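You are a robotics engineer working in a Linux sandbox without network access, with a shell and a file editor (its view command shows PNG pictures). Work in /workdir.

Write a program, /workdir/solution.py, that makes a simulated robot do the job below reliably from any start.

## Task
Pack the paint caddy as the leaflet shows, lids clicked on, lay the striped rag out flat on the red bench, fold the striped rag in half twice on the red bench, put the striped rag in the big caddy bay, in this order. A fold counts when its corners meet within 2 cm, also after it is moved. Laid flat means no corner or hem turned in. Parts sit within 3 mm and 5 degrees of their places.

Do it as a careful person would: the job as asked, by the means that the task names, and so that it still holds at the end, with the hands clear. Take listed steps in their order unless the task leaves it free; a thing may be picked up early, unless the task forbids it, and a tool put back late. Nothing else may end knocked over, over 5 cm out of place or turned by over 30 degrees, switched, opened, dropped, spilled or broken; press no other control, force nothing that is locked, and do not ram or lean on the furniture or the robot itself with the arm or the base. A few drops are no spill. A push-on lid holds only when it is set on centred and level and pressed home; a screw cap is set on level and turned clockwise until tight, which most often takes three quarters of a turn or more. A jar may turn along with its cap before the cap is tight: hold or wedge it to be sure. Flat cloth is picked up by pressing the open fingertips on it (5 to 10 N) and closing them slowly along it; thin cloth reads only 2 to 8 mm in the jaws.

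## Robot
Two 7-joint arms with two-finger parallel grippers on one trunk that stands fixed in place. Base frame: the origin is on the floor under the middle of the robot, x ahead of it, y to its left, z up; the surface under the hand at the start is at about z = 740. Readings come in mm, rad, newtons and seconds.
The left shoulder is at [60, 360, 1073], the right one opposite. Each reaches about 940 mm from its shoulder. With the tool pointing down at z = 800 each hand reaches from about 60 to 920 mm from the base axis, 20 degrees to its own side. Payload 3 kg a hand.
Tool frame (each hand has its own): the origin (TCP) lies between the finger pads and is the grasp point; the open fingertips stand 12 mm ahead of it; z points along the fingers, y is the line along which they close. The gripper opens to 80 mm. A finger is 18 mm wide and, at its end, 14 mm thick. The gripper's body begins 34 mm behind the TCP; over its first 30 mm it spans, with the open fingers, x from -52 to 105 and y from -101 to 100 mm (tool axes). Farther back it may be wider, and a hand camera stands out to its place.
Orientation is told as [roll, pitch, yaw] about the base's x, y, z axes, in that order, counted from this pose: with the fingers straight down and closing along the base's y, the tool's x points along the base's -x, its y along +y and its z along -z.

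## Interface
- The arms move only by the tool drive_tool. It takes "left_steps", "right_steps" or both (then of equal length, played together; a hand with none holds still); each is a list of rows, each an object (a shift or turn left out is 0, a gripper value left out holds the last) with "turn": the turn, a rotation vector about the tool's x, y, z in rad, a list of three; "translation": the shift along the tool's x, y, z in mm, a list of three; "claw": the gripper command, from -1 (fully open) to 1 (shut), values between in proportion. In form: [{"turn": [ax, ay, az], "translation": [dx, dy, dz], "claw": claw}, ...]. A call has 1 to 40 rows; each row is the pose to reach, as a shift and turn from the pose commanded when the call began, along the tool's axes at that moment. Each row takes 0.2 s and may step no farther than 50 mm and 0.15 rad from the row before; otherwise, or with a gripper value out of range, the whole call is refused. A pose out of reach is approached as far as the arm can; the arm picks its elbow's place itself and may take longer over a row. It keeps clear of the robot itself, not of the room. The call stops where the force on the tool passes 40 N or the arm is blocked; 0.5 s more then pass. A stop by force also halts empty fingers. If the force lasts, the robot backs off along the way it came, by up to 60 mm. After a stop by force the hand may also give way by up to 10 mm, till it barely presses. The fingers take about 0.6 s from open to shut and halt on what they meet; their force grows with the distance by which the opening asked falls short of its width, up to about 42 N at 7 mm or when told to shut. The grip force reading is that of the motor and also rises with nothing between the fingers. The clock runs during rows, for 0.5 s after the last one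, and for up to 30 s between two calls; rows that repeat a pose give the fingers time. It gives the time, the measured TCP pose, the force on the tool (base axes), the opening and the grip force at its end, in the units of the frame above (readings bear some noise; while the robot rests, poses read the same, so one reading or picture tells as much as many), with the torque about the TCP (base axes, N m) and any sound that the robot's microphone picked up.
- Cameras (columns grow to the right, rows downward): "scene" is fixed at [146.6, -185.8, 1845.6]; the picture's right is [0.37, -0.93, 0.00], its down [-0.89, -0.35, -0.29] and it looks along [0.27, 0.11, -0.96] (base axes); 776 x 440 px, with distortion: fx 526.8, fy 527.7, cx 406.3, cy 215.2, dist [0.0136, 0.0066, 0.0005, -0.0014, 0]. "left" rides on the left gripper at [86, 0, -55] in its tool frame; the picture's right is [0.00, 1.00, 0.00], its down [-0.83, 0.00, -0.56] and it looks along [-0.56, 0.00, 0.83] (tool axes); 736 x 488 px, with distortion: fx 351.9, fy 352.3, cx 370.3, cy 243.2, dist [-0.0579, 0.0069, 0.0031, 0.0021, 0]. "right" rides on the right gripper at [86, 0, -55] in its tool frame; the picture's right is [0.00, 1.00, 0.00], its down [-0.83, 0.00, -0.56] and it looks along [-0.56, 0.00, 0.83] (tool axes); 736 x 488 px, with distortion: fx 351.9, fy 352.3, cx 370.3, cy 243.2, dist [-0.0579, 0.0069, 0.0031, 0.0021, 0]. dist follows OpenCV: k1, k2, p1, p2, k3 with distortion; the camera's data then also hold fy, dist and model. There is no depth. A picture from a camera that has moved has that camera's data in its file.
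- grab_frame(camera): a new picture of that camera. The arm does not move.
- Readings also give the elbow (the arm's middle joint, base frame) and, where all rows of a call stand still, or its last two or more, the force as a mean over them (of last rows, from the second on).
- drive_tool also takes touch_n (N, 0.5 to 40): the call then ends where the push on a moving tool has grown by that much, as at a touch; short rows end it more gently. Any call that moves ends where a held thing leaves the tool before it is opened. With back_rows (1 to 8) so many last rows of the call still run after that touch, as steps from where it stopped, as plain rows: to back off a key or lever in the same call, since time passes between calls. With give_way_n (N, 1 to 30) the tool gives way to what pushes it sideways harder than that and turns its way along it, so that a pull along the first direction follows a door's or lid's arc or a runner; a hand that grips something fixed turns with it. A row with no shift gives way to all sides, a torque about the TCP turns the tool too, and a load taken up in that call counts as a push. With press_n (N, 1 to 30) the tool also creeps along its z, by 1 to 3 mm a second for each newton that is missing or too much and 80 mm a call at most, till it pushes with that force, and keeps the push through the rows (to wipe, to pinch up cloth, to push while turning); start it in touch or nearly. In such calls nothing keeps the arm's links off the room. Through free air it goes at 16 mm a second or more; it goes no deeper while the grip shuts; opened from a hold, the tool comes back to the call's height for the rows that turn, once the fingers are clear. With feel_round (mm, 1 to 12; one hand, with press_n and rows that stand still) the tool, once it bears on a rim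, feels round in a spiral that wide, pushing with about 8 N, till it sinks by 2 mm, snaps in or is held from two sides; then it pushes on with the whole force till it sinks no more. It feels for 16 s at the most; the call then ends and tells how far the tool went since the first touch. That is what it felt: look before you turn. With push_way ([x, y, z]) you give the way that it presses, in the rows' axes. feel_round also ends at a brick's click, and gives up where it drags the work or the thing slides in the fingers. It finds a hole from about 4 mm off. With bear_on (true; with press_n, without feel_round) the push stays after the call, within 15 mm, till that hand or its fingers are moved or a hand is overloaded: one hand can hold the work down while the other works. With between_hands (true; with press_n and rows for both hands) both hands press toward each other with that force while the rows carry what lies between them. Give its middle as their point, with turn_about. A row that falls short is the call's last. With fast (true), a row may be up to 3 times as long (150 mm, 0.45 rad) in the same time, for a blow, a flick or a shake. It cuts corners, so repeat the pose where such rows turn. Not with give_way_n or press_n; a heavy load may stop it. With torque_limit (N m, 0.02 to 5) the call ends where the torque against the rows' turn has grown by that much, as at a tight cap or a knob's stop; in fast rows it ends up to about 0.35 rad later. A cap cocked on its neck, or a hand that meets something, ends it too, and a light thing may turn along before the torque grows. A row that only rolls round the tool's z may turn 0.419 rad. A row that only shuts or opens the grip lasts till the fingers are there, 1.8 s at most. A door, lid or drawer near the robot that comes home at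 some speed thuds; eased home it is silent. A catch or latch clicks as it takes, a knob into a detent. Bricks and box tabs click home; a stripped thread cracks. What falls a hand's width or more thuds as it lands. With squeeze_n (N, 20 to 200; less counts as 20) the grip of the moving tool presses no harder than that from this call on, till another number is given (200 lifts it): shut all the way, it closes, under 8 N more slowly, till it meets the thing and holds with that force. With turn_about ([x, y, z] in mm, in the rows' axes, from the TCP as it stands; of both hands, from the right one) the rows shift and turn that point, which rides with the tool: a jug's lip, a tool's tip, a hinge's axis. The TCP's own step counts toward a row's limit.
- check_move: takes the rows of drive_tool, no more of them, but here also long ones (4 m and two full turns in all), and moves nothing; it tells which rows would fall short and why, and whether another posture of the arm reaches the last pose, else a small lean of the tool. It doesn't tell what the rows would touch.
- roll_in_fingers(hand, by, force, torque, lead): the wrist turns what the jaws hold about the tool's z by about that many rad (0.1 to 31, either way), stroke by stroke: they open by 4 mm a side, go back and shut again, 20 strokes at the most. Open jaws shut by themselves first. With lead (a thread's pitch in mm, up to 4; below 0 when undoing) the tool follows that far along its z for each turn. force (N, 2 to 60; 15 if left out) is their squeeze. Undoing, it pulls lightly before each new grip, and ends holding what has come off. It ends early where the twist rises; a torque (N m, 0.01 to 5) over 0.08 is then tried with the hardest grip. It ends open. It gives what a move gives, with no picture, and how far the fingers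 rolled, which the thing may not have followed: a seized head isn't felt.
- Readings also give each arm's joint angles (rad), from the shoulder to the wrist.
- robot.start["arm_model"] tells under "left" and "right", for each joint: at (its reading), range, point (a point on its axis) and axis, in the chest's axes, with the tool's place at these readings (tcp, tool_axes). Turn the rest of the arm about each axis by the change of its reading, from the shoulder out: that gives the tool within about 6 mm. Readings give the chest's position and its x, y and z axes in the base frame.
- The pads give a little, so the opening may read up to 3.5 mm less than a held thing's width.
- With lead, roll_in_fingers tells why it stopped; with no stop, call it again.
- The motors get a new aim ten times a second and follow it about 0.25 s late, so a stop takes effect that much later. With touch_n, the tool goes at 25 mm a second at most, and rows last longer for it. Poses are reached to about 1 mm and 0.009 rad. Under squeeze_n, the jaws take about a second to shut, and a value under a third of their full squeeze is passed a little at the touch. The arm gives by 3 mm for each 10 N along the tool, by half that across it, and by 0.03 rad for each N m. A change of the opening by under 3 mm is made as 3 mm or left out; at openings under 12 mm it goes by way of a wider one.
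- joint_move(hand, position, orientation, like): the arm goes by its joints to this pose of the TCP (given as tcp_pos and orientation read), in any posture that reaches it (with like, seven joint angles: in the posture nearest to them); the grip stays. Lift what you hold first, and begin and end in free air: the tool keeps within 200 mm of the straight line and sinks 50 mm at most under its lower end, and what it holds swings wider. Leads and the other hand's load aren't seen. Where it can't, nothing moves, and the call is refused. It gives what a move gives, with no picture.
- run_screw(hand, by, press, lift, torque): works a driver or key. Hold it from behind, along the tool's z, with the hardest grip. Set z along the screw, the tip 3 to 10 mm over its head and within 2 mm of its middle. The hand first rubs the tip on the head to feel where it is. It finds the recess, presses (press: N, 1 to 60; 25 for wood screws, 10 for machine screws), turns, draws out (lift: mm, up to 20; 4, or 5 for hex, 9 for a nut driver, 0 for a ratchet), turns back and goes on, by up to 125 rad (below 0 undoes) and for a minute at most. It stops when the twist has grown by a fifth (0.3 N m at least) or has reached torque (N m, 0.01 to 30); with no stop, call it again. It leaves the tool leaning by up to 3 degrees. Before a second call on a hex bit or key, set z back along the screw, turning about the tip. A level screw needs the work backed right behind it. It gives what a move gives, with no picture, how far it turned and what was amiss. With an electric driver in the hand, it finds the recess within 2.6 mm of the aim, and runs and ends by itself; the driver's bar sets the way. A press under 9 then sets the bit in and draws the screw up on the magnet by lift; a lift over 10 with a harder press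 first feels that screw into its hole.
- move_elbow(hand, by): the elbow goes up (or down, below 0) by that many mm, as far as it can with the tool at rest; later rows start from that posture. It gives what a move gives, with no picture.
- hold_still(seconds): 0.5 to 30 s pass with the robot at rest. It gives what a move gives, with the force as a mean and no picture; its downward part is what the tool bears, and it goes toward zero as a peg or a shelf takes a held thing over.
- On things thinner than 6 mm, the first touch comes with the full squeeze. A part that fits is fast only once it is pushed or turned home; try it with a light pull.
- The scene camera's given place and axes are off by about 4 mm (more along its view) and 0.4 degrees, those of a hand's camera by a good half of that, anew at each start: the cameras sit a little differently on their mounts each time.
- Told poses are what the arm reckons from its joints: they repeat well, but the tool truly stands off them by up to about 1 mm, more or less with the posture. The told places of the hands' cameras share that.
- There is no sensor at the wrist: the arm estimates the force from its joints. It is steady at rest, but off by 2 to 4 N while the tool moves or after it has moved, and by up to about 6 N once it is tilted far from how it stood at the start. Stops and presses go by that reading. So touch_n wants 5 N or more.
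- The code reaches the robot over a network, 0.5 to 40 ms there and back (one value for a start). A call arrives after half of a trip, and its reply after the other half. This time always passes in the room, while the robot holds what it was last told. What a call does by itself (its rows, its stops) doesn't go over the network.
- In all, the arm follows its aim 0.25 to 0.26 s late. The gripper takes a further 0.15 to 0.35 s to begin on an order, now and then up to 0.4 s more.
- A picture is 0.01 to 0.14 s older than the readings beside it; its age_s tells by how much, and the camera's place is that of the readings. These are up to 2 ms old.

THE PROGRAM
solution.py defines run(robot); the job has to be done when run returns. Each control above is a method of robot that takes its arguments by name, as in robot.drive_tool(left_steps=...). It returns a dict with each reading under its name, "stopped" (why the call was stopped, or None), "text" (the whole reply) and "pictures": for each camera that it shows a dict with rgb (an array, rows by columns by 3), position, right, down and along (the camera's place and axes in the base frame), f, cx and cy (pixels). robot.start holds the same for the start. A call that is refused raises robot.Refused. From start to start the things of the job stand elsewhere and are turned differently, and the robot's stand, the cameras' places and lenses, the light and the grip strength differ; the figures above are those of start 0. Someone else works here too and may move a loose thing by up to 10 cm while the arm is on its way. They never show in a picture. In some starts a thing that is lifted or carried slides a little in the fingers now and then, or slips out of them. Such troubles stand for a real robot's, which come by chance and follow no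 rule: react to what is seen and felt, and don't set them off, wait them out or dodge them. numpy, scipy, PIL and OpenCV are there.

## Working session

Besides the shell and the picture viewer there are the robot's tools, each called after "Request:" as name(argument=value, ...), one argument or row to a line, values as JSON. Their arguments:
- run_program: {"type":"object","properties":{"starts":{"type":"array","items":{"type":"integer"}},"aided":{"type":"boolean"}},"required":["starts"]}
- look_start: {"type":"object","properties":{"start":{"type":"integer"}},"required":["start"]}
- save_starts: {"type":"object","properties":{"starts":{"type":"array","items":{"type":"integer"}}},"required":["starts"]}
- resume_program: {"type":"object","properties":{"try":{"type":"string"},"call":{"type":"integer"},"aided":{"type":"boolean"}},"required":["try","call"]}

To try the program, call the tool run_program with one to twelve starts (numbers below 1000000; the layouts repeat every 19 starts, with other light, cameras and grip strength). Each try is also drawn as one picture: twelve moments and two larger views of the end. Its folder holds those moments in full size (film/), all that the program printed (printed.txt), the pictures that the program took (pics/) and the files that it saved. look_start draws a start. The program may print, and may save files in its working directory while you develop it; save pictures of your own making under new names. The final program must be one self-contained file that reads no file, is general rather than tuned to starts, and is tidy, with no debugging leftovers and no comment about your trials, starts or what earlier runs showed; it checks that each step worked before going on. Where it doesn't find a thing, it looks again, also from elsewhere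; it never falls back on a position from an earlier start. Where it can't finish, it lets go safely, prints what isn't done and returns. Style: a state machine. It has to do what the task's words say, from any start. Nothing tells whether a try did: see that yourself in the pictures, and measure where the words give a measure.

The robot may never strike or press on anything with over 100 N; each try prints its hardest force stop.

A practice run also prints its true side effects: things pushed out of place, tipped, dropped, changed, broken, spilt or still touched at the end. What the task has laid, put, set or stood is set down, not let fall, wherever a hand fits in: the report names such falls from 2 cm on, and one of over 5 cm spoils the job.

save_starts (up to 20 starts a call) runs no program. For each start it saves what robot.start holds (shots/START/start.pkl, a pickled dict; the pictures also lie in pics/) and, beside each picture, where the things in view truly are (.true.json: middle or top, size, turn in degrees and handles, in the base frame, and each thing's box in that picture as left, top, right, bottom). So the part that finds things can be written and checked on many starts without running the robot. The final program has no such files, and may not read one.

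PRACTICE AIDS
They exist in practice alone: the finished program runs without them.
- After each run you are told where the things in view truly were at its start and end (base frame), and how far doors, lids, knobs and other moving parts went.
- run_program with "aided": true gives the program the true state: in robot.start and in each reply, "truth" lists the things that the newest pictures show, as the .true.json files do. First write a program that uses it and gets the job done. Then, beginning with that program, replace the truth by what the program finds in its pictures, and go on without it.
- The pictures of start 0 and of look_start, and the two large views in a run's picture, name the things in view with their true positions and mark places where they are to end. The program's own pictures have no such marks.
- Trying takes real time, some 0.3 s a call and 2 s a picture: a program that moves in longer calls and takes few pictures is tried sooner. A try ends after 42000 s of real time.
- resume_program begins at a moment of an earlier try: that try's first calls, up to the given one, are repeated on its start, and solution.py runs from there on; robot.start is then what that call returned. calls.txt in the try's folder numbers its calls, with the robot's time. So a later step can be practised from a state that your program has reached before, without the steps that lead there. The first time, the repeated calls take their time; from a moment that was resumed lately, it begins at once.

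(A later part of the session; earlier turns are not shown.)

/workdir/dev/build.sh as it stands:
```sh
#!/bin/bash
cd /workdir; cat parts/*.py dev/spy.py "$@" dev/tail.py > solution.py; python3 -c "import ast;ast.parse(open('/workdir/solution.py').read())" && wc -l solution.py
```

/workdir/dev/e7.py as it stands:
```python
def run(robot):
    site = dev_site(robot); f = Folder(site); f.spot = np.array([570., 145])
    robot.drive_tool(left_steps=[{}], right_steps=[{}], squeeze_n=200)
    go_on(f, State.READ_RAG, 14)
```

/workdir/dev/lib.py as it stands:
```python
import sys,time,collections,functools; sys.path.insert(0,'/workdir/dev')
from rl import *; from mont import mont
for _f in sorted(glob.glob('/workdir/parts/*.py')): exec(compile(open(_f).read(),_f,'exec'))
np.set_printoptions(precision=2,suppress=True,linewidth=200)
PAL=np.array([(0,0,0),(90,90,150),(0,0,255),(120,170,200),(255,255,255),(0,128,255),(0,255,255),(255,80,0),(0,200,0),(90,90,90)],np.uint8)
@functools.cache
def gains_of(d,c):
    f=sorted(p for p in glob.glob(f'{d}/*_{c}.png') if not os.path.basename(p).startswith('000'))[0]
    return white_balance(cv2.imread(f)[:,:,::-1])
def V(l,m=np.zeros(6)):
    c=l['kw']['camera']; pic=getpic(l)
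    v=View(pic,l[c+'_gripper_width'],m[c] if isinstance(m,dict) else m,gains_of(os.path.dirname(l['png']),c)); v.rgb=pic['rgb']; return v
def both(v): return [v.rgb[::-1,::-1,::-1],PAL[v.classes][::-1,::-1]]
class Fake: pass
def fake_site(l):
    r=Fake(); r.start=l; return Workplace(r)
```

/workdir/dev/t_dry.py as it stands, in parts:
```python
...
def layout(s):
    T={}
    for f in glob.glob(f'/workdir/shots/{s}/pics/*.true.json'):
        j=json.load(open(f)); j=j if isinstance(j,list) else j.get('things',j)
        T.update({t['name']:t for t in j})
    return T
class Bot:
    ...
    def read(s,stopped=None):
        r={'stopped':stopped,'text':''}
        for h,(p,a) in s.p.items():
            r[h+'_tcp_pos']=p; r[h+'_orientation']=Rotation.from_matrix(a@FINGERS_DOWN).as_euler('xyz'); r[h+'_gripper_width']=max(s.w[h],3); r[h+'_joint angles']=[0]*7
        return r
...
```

```bash
cd /workdir/dev
python3 - <<'E'
from lib import *
exec(open('t_dry.py').read().split('class Bot')[0])
for s in range(19):
    T=layout(s); c=np.array(T['paint caddy']['centre'][:2]); lf=T.get('leaflet')
    print(s,'caddy',c,'near edge',c[0]+155-350,'side',c[1]+167,'leaflet',lf and (np.array(lf['centre'][:2])-c+(-97,210)), 'rag',np.array(T['striped rag']['centre'][:2])-c)
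E
```

```text
0 caddy [ 415. -350.] near edge 220.0 side -183.0 leaflet [262. 235.] rag [116. 396.]
1 caddy [ 465. -300.] near edge 270.0 side -133.0 leaflet [232. 177.] rag [175. 379.]
2 caddy [ 465. -250.] near edge 270.0 side -83.0 leaflet [234. 220.] rag [162. 408.]
3 caddy [ 515. -350.] near edge 320.0 side -183.0 leaflet [233. 207.] rag [139. 385.]
4 caddy [ 565. -350.] near edge 370.0 side -183.0 leaflet [188. 229.] rag [116. 396.]
5 caddy [ 565. -300.] near edge 370.0 side -133.0 leaflet [259. 282.] rag [116. 396.]
6 caddy [ 515. -200.] near edge 320.0 side -33.0 leaflet [191. 151.] rag [116. 396.]
7 caddy [ 565. -250.] near edge 370.0 side -83.0 leaflet None rag [123. 412.]
8 caddy [ 615. -200.] near edge 420.0 side -33.0 leaflet None rag [116. 396.]
9 caddy [ 515. -350.] near edge 320.0 side -183.0 leaflet [166. 132.] rag [116. 396.]
10 caddy [ 465. -300.] near edge 270.0 side -133.0 leaflet [193. 166.] rag [116. 396.]
11 caddy [ 465. -350.] near edge 270.0 side -183.0 leaflet [244. 255.] rag [116. 396.]
12 caddy [ 515. -400.] near edge 320.0 side -233.0 leaflet [240. 297.] rag [101. 358.]
13 caddy [ 565. -200.] near edge 370.0 side -33.0 leaflet None rag [104. 377.]
14 caddy [ 515. -350.] near edge 320.0 side -183.0 leaflet [229. 175.] rag [116. 396.]
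15 caddy [ 615. -200.] near edge 420.0 side -33.0 leaflet None rag [116. 396.]
16 caddy [ 565. -400.] near edge 370.0 side -233.0 leaflet None rag [134. 420.]
17 caddy [ 565. -300.] near edge 370.0 side -133.0 leaflet [205. 259.] rag [114. 384.]
18 caddy [ 465. -300.] near edge 270.0 side -133.0 leaflet [246. 254.] rag [167. 385.]
```

```bash
cd /workdir && ls && ls parts dev && wc -l parts/*.py
```

```text
dev
parts
pics
runs
shots
solution.py
start0
view
dev:
50_rag_023.py.txt
50_rag_026.py.txt
50_rag_tandem.py.txt
base0.py
build.sh
cam.py
colstat.py
e1.py
e2.py
e3.py
e4.py
e4_016.py
e4_021.py
e5.py
e6.py
e7.py
evalsight.py
last.sh
lg.sh
lib.py
mksite.py
mont.py
rl.py
rx.py
site.py.txt
spy.py
summ.py
t2.py
t_a.py
t_cal.py
t_confirm.py
t_dry.py
t_edge.py
t_f2.py
t_heap.py
t_hold.py
t_rag.py
t_rag2.py
t_survey.py
tail.py
v024.py
v_spread.py
x7.py

parts:
10_motion.py
20_sight.py
30_cell.py
40_pack.py
45_cloth.py
50_rag.py
90_main.py
   214 parts/10_motion.py
   531 parts/20_sight.py
   267 parts/30_cell.py
   568 parts/40_pack.py
   116 parts/45_cloth.py
   542 parts/50_rag.py
    52 parts/90_main.py
  2290 total
```

```bash
cd /workdir && cat parts/10_motion.py parts/30_cell.py
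```

```text
import enum
import itertools
import math

import cv2
import numpy as np
from scipy import ndimage
from scipy.optimize import least_squares
from scipy.spatial.transform import Rotation

HANDS = ("left", "right")
OTHER = {"left": "right", "right": "left"}
SIDE = {"left": 1.0, "right": -1.0}
UP = np.array([0.0, 0.0, 1.0])
FINGERS_DOWN = np.diag([-1.0, 1.0, -1.0])
TIP = 12.0
JAW = 80.0
SHOULDER = {hand: np.array([60.0, 360.0 * SIDE[hand], 1073.0]) for hand in HANDS}
WRIST_NEAR, WRIST_FAR = 235.0, 700.0
HAND_HULL = np.array([(x, side * y, z) for x, y, z in (
    (0, 36, TIP), (-52, 101, -34), (0, 101, -34), (40, 101, -34), (108, 30, -34), (-85, 30, -100), (85, 30, -100),
    (-85, 85, -100), (0, 85, -100), (85, 85, -100), (-85, 85, -250), (85, 85, -250)) for side in (-1, 1)])


class Setback(Exception):
    """A step did not work as it should."""


def attitude(yaw=0.0, pitch=0.0, roll=0.0):
    """Tool axes (as columns) for an orientation in the robot's convention."""
    return Rotation.from_euler("xyz", [roll, pitch, yaw]).as_matrix() @ FINGERS_DOWN


def turned(vector):
    return Rotation.from_rotvec(vector).as_matrix()


def turn_between(a, b):
    """Rotation vector, in the axes of a, that takes the axes a to the axes b."""
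    return Rotation.from_matrix(a.T @ b).as_rotvec()


def wrap(angle, period=2 * math.pi):
    return (angle + period / 2) % period - period / 2


def heading(angle):
    return np.array([math.cos(angle), math.sin(angle)])


def bearing(vector):
    return math.atan2(vector[1], vector[0])


def norm(vector):
    return float(np.linalg.norm(vector))


def unit(vector):
    return np.asarray(vector, float) / max(norm(vector), 1e-9)


def at(xy, z):
    return np.array([xy[0], xy[1], z], float)


def stretch(hand, place, axes=FINGERS_DOWN):
    """Distance from the shoulder to the wrist with the tool at this pose."""
    arm = np.asarray(place, float) - 207 * axes[:, 2] - SHOULDER[hand]
    along = arm @ axes[:, 2]
    return np.hypot(along, np.sqrt(np.maximum((arm * arm).sum(axis=-1) - along ** 2, 0)) - 88)


def angles(hand, place, axes):
    """Yaw, pitch and roll of a pose, the yaw wound as the wrist can take it, and the wrist's twist."""
    roll, pitch, yaw = Rotation.from_matrix(axes @ FINGERS_DOWN).as_euler("xyz")
    outward = bearing(place - 207 * axes[:, 2] - SHOULDER[hand])
    twist = wrap(SIDE[hand] * (yaw - outward) + 0.785)
    return np.array([outward + SIDE[hand] * (twist - 0.785), pitch, roll]), twist


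def in_reach(hand, place, axes, spare=0.0):
    return (WRIST_NEAR <= stretch(hand, place, axes) <= WRIST_FAR - spare
            and abs(angles(hand, place, axes)[1]) < 2.7)


def clearance(place, axes, opening, points):
    """How far the hand at this pose stays from points that stand on the bench."""
    x, y, z = ((points - place) @ axes).T
    y, half = abs(y), opening / 2
    parts = [(-10, 10, half, half + 16, TIP), (-11, 11, half, half + 28, -15),
             (-52, 40, -1e3, 101, -34), (40, 108, -1e3, 30, -34), (-85, 85, -1e3, 85, -100)]
    return min(np.max([x0 - x, x - x1, y0 - y, y - y1, 2 * (z - front)], axis=0).min()
               for x0, x1, y0, y1, front in parts)


def lowest_of_hand(place, axes, opening):
    corners = [(x, y * side, z) for side in (-1, 1) for x, y, z in (
        (-9, opening / 2 + 14, TIP), (9, opening / 2 + 14, TIP), (-52, 101, -34), (40, 101, -34), (105, 30, -34))]
    return float((place + np.array(corners) @ axes.T)[:, 2].min())


class Arms:
    """Moves the hands through poses given in the base frame."""

    def __init__(self, robot):
        self.robot = robot
        self.reading = robot.start
        self.aim = {hand: self.pose(hand) for hand in HANDS}
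        self.heard = ""

    def pose(self, hand):
        roll, pitch, yaw = self.reading[hand + "_orientation"]
        return np.array(self.reading[hand + "_tcp_pos"], float), attitude(yaw, pitch, roll)

    def place(self, hand):
        return self.pose(hand)[0]

    def width(self, hand):
        return float(self.reading[hand + "_gripper_width"])

    def force(self, hand):
        return np.array(self.reading[hand + "_contact_force"], float)

    def _steps(self, hand, poses):
        origin, axes = self.aim[hand]
        steps = []
        for place, facing, opening in poses:
            step = {"translation": (axes.T @ (place - origin)).tolist(), "turn": turn_between(axes, facing).tolist()}
            if opening is not None:
                step["claw"] = float(np.clip(1 - 2 * opening / JAW, -1, 1))
            steps.append(step)
        return steps

    def allows(self, hand, route):
        steps = self._steps(hand, [(place, axes, None) for place, axes in route])
        return "short" not in self.robot.check_move(**{hand + "_steps": steps})["text"]

    def play(self, rows, **options):
        """Play rows of (place, axes, opening or None) for each hand; true if a wanted touch ended them."""
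        for first in range(0, len(next(iter(rows.values()))), 40):
            part = {hand: poses[first:first + 40] for hand, poses in rows.items()}
            steps = {hand + "_steps": self._steps(hand, poses) for hand, poses in part.items()}
            self.reading = self.robot.drive_tool(**steps, **options)
            stopped, text = self.reading["stopped"], self.reading["text"]
            self.heard += "".join(line for line in text.splitlines() if line.startswith("heard"))
            missed = 0.0
            for hand, poses in part.items():
                (place, facing, _), (here, axes) = poses[-1], self.pose(hand)
                off = max(norm(here - place), 125 * norm(turn_between(axes, facing)))
                self.aim[hand] = (here, axes) if stopped or off > 5 or "press_n" in options else (place, facing)
                missed = max(missed, off)
            if stopped and "touch_n" in options and "the force on the tool" in stopped:
                return True
            if stopped:
                raise Setback(f"the move was stopped ({stopped})")
            if "out of reach" in text and missed > 6:
                raise Setback("a hand fell short of its aim")
        return False

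    def unwind(self, hand, place, axes):
        """Go to a pose in free air by the joints, ending with the elbow up."""
        (yaw, pitch, roll), twist = angles(hand, place, axes)
        like = [-SIDE[hand] * bearing(place - SHOULDER[hand]), -0.1, 0.0, 2.2, 0.0, 1.0 + pitch, twist - 0.785]
        self.reading = self.robot.joint_move(hand=hand, position=place.tolist(), like=[float(q) for q in like],
                                             orientation=[float(roll), float(pitch), float(wrap(yaw))])
        self.aim[hand] = self.pose(hand)

    def route(self, hand, place, axes, height):
        """Poses that lead up to a height, across, round the shoulder if need be, and down to a pose."""
        start, facing = self.aim[hand]
        first, last = at(start, max(start[2], height)), at(place, max(place[2], height))
        before, after = angles(hand, first, facing)[0], angles(hand, last, axes)[0]
        route = [(first, facing)]
        for share in np.arange(1, 6) / 6:
            via, turn = first + share * (last - first), attitude(*(before + share * (after - before)))
            while stretch(hand, via, turn) < WRIST_NEAR + 10:
                via = via + 5 * unit(at(via - SHOULDER[hand], 0))
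            route.append((via, turn))
        return route + [(last, axes), (np.asarray(place, float), axes)]

    def travel(self, routes, speed=240.0, spin=0.7, opening=None, **options):
        """Take hands along routes of (place, axes) together, easing in and out."""
        legs = {}
        for hand, route in routes.items():
            poses = [self.aim[hand]] + [(np.asarray(p, float), a) for p, a in route]
            times = [max(norm(b[0] - a[0]) / speed, norm(turn_between(a[1], b[1])) / spin, 1e-6)
                     for a, b in zip(poses, poses[1:])]
            legs[hand] = poses, np.concatenate([[0.0], np.cumsum(times)])
        needed = max(times[-1] for _, times in legs.values()) / 0.2
        count = 1
        while True:
            index = np.arange(count)
            pace = np.minimum(1.0, (np.minimum(index, index[::-1]) + 1) * 0.4)
            if pace.sum() >= needed:
                break
            count += 1
        rows = {}
        for hand, (poses, times) in legs.items():
            rows[hand] = []
            gap = opening.get(hand) if isinstance(opening, dict) else opening
            for t in np.cumsum(pace) / pace.sum() * times[-1]:
                k = int(np.clip(np.searchsorted(times, t) - 1, 0, len(poses) - 2))
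                share = (t - times[k]) / (times[k + 1] - times[k])
                (p, a), (q, b) = poses[k], poses[k + 1]
                rows[hand].append((p + share * (q - p), a @ turned(share * turn_between(a, b)), gap))
        return self.play(rows, **options)

    def move(self, hand, place, axes=None, **options):
        return self.travel({hand: [(place, self.aim[hand][1] if axes is None else axes)]}, **options)

    def jaws(self, hands, openings, **options):
        """Step the fingers through these openings with the hands at rest."""
        return self.play({hand: [(*self.aim[hand], gap) for gap in openings] for hand in hands}, **options)


# ---------------------------------------------------------------- the workplace

class State(enum.Enum):
    SURVEY = enum.auto()
    CHOOSE = enum.auto()
    SEARCH = enum.auto()
    PICK = enum.auto()
    SET_DOWN = enum.auto()
    SEAT_POT = enum.auto()
    FIT_LID = enum.auto()
    LAY_BRUSH = enum.auto()
    TRIM_BRUSH = enum.auto()
    CHECK_CADDY = enum.auto()
    READ_RAG = enum.auto()
    HANG_RAG = enum.auto()
    SPAN_RAG = enum.auto()
    SPREAD_RAG = enum.auto()
    FOLD_ONCE = enum.auto()
    FOLD_TWICE = enum.auto()
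    TURN_RAG = enum.auto()
    STOW_RAG = enum.auto()
    CHECK_BAY = enum.auto()
    RECOVER = enum.auto()
    GIVE_UP = enum.auto()
    DONE = enum.auto()


BENCH_HALF = np.array([350.0, 625.0])
BARE = (BENCH, RED)
NOT_BARE = votes(set(range(HIDDEN)) - set(BARE))
BENCH_PATTERN = [(border(*(BENCH_HALF + gap), 30), votes(BARE) if gap < 0 else NOT_BARE, 1.0) for gap in (-14, -4, 4, 14)]
# The leaflet's frame: the origin is the middle of its lower edge, and it leans back along x.
PAPER = votes((WHITE, WOOD))
LEAFLET_PATTERN = [(patch(4, 16, -204, 204, 2, 24), PAPER, 3.0), (patch(60, 180, -200, 200, 3, 10), PAPER, 2.0),
                   (patch(-14, -5, -204, 204, 2, 24), votes(BARE), 3.0),
                   (patch(4, 60, -218, 218, 5, 2), votes(BARE), 1.5)]
LEAFLET_SLOPE, LEAFLET_TOP = 1.9, BENCH_Z + 265
LEAFLET_POINTS = np.array([(x, y, min(BENCH_Z + 10 + LEAFLET_SLOPE * x, LEAFLET_TOP))
                           for x, y in patch(0, 195, -210, 210, 14, 22)])
CADDY_POINTS = np.array([at(xy, CADDY_TOP) for xy in np.vstack(
    [border(139, 164, 36), patch(-139, 139, -112, -26, 28, 7)])])
OVERVIEWS = [{"left": ((590, 150, 1190), (0, 0.75, 0)), "right": ((600, -380, 1190), (0, 0.8, 0))},
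             {"left": ((570, 360, 1180), (0, 0.4, 0)), "right": ((510, -220, 1180), (0, 0.4, 0))},
             {"left": ((680, 450, 1130), (-0.3, 0.55, 0)), "right": ((460, -80, 1150), (0.3, 0.6, 0))}]
PARKING = {"left": (np.array([400.0, 680.0, 1000.0]), attitude(0.5)),
           "right": (np.array([560.0, -400.0, 1070.0]), attitude(0.0, 0.35, 0.45))}


class Workplace:
    """The robot, and what it has found out about the bench and the things on it."""

    def __init__(self, robot):
        self.robot = robot
        self.arms = Arms(robot)
        self.mounts, self.gains, self.doubts = {}, {}, 0
        self.bench = self.caddy = self.leaflet = None
        self.things = {}
        self.packed = set()
        self.busy = []
        self.grid = Grid((620, 0), 760, 4.0)
        self.bare = np.zeros(self.grid.xy.shape[:2], bool)
        self.clutter = np.zeros((0, 3))

    def look(self, hand):
        picture = self.robot.grab_frame(camera=hand)["pictures"][hand]
        if hand not in self.gains:
            self.gains[hand] = white_balance(picture["rgb"])
        return View(picture, self.arms.width(hand), self.mounts.get(hand, np.zeros(6)), self.gains[hand])

    def look_at(self, hand, target, distance, axes):
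        """Point the hand's camera at a place from this distance and take a picture."""
        place = target - axes @ (CAMERA_PLACE + distance * CAMERA_AXES[2])
        outward = unit(at(place - SHOULDER[hand], 0))
        for _ in range(60):
            span = stretch(hand, place, axes)
            if WRIST_NEAR + 15 < span < WRIST_FAR - 10 and clearance(place, axes, JAW, self.obstacles()) > 25:
                break
            place = place + (8 * outward if span <= WRIST_NEAR + 15 else 3 * UP - 8 * outward)
        self.go(hand, place, axes, opening=JAW)
        return self.look(hand)

    def overview(self, number):
        """A picture from each hand, high above the bench."""
        poses = OVERVIEWS[number % len(OVERVIEWS)]
        self.arms.travel({hand: self.way(hand, np.array(place, float), attitude(*turn))
                          for hand, (place, turn) in poses.items()}, opening=JAW)
        return [self.look(hand) for hand in HANDS]

    def goal(self, name):
        """A pot, a lid or the brush where the leaflet shows it."""
        kind, paint = name
        spot, z = {"pot": (HOLES.get(paint), CADDY_FLOOR + 31), "lid": (HOLES.get(paint), CADDY_FLOOR + 60),
                   "brush": (SLOT_MIDDLE, SLOT_FLOOR + BRUSH_THICK / 2)}[kind]
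        return Thing(kind, paint, at(placed(self.caddy, spot), z), turned(UP * self.caddy[2]))

    def ground(self, xy):
        """Height of what a thing at this place stands on."""
        local = within(self.caddy, xy[:2])
        if (abs(local) > CADDY_HALF).any():
            return BENCH_Z
        return CADDY_FLOOR if (abs(local - BAY_MIDDLE) < BAY_HALF).all() else CADDY_TOP

    def on_bench(self, points, margin):
        return (abs(within(self.bench, points)[..., :2]) < BENCH_HALF - margin).all(axis=-1)

    def beside_caddy(self, points):
        """Distance of points from the caddy's sides."""
        return np.linalg.norm(np.maximum(abs(within(self.caddy, points)[..., :2]) - CADDY_HALF, 0), axis=-1)

    def beside_leaflet(self, points):
        local = within(self.leaflet, points)[..., :2] - (100, 0)
        return np.linalg.norm(np.maximum(abs(local) - (100, 210), 0), axis=-1)

    def room(self, points):
        """Distance of points from the bench's edges, the caddy and the leaflet."""
        inside = (BENCH_HALF - abs(within(self.bench, points)[..., :2])).min(axis=-1)
        return np.min([inside, self.beside_caddy(points), self.beside_leaflet(points)], axis=0)

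    def above_furniture(self, points):
        """How well points in space keep clear of the caddy and the leaflet."""
        height = points[..., 2]
        before = (height - BENCH_Z - 10) / LEAFLET_SLOPE - within(self.leaflet, points)[..., 0]
        leaflet = np.max([self.beside_leaflet(points), before, height - LEAFLET_TOP], axis=0) - 11
        return np.minimum(leaflet, np.maximum(self.beside_caddy(points), 2 * (height - CADDY_TOP)))

    def obstacles(self, without=None):
        parts = [self.clutter, np.array([[0.0, 0.0, 0.0]])]
        parts += [thing.outline() for name, thing in self.things.items() if name != without]
        parts += [self.goal(name).outline() for name in self.packed if name != without]
        parts += [placed(pose, points) for pose, points in ((self.caddy, CADDY_POINTS), (self.leaflet, LEAFLET_POINTS))
                  if pose is not None]
        return np.vstack(parts)

    def way(self, hand, place, axes, load=None):
        """The lowest route on which the hand and its load pass over everything."""
        points = self.obstacles(load.name if load else None)
        start = self.arms.aim[hand][0]
        floor = BENCH_Z + 60 if norm((place - start)[:2]) > 15 else BENCH_Z
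        for height in np.arange(max(min(start[2], place[2]), floor), BENCH_Z + 330, 10).tolist() + [BENCH_Z + 330]:
            route = self.arms.route(hand, place, axes, height)
            poses = [(p + share * (q - p), a @ turned(share * turn_between(a, b)))
                     for (p, a), (q, b) in zip(route, route[1:-1]) for share in (0.0, 0.25, 0.5, 0.75, 1.0)]
            if all(self._passes(*pose, points, load) for pose in poses):
                break
        return route

    @staticmethod
    def _passes(place, axes, points, load):
        points = points[(abs(points - place)[:, :2] < 230).all(axis=1) & (points[:, 2] > place[2] - 130)]
        if load is not None:
            shape = load.carried(place, axes).outline()
            low, high = shape.min(axis=0) - (20, 20, 16), shape.max(axis=0) + (20, 20, 1e3)
            if low[2] < BENCH_Z + 10 or ((points > low) & (points < high)).all(axis=1).any():
                return False
        return not len(points) or min(clearance(place, axes, gap, points) for gap in (0, JAW)) > 24

    def go(self, hand, place, axes, load=None, opening=None):
        """Take a hand to a pose while the other one, unless it holds the rag, gets out of its way."""
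        routes = {hand: self.way(hand, place, axes, load)}
        other = OTHER[hand]
        aside, facing = PARKING[other]
        aside = aside + (0, SIDE[other] * max(420 - SIDE[other] * (aside - place)[1], 0), 0)
        if other not in self.busy and norm(self.arms.aim[other][0] - aside) > 20:
            routes[other] = self.way(other, aside, facing)
        self.arms.travel(routes, opening={hand: opening})

    def find_furniture(self, views):
        """Find the bench, the caddy and the leaflet, and blank out the last two; true if all are known."""
        if self.bench is None:
            bench, score = match_pattern(views, BENCH_PATTERN, BENCH_Z, (650, 0), 300,
                                         np.radians(np.arange(-16, 16.1, 1)), 4.0)
            if score < 0.2:
                return False
            self.bench = bench
        caddy, score = max((find_pattern([view], CADDY_PATTERN, CADDY_TOP, self.bench, 520) for view in views[1::2]),
                           key=lambda found: found[1])
        if score < 0.45:
            return False
        self.caddy = caddy
        for view in views:
            self.hide_caddy(view)
        leaflet, score = match_pattern(views, LEAFLET_PATTERN, BENCH_Z, self.bench, 520,
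                                       self.bench[2] + np.radians(np.arange(-40, 40.1, 2)), 4.0)
        if score > 0.3 and self.on_bench(placed(leaflet, (100, 0)), 60):
            self.leaflet = leaflet
        for view in views if self.leaflet is not None else ():
            self.hide_leaflet(view)
        return self.leaflet is not None

    def hide_caddy(self, view):
        view.hide(placed(self.caddy, [at(xy, z) for xy in border(*CADDY_HALF, 6) for z in (BENCH_Z, CADDY_TOP)]))

    def hide_leaflet(self, view):
        view.hide(placed(self.leaflet, np.vstack([LEAFLET_POINTS, np.minimum(LEAFLET_POINTS, BENCH_Z)])))

    def find_caddy_from_above(self):
        """Look down into the big bay and note where the caddy is; gives the picture."""
        for distance in (330, 430):
            view = self.look_at("right", at(placed(self.caddy, BAY_MIDDLE + (50, 0)), CADDY_FLOOR), distance,
                                attitude(self.caddy[2], 0.5))
            pose, score = find_pattern([view], CADDY_PATTERN, CADDY_TOP, self.caddy, 130)
            if score > 0.3:
                self.caddy = fit_edges(view, pose, CADDY_EDGES)[0]
                return view
        raise Setback("the caddy is not to be seen")

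    def calibrate_camera(self, hand):
        """Find how the hand's camera sits on its mount by looking at the caddy from several sides."""
        target = at(placed(self.caddy, (-20, -50 if hand == "right" else 20)), CADDY_TOP)
        outward = bearing(target - SHOULDER[hand])
        stands = {"right": ((0.8, 0.35, 330), (0.0, 0.0, 240), (-0.8, 0.35, 300)),
                  "left": ((0.6, 0.0, 400), (0.0, -0.2, 330), (-0.6, 0.0, 400))}[hand]
        views = [self.look_at(hand, target, distance + 25 * self.doubts, attitude(outward + yaw, pitch))
                 for yaw, pitch, distance in stands]
        mount, caddy, agreement = max((calibrate(views, self.caddy, depth) for depth in range(-12, 13, 6)),
                                      key=lambda fit: fit[2])
        if agreement < 0.76 - 0.08 * self.doubts or norm(mount[:3]) > 22:
            self.doubts += 1
            raise Setback(f"the {hand} camera's pictures of the caddy disagree")
        self.mounts[hand] = mount
        if hand == "right":
            self.caddy = caddy

    def confirm_caddy(self, view, load=None):
        """Refine the caddy's pose in a close picture; false if it is not where it was."""
        blockers = [self.goal(name) for name in self.packed] + ([load] if load else [])
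        pose, support, agreement = fit_edges(view, self.caddy, CADDY_EDGES, [b for b in blockers if b.kind in SIZES])
        needed = (0, 21) if load and load.kind == "brush" else (8, 30)
        if (support < needed).any() or agreement < 0.55 or norm((pose - self.caddy)[:2]) > 6:
            return False
        if support[0] > 15:
            self.caddy = pose
        return True

    def map_bench(self, views):
        """Note where the bench is bare, and take whatever else lies on it for a heap of cloth."""
        cells = self.grid.level(BENCH_Z)
        seen = np.array([view.classes_at(cells) for view in views])
        usable = self.on_bench(cells, 8) & (self.beside_caddy(cells) > 6) & (self.beside_leaflet(cells) > 6)
        self.bare = np.isin(seen, BARE).any(axis=0)
        for thing in self.things.values():
            index = np.round((thing.outline()[:, 1::-1] - self.grid.origin[::-1]) / self.grid.cell).astype(np.int32)
            under = cv2.fillConvexPoly(np.zeros(self.bare.shape, np.uint8), cv2.convexHull(index), 1)
            self.bare |= ndimage.binary_dilation(under, iterations=2)
        heap = ndimage.binary_opening(usable & ~self.bare & (seen != HIDDEN).any(axis=0), iterations=4)
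        blobs, count = ndimage.label(heap)
        pale = ndimage.sum_labels((seen == WHITE).any(axis=0), blobs, np.arange(count + 1)) * self.grid.cell ** 2
        heap &= pale[blobs] > 4000
        depth = ndimage.distance_transform_edt(heap) * self.grid.cell
        self.clutter = np.dstack([self.grid.xy, BENCH_Z + np.minimum(8 + 1.6 * depth, 65)])[::2, ::2][heap[::2, ::2]]
        self.bare = usable & ~heap & (seen != HIDDEN).any(axis=0)

    def retreat(self):
        """Lift both hands clear, and bring an arm whose elbow has swung out back to an easy posture."""
        arms = self.arms
        for hand in sorted(HANDS, key=lambda h: -arms.place(h)[2]):
            place, axes = arms.aim[hand]
            try:
                if place[2] < BENCH_Z + 170:
                    arms.move(hand, at(place, BENCH_Z + 170))
                cramped = abs(arms.reading[hand + "_joint angles"][2]) > 1.0
            except Setback:
                cramped = arms.place(hand)[2] > BENCH_Z + 120
            if cramped:
                arms.unwind(hand, *PARKING[hand])
```

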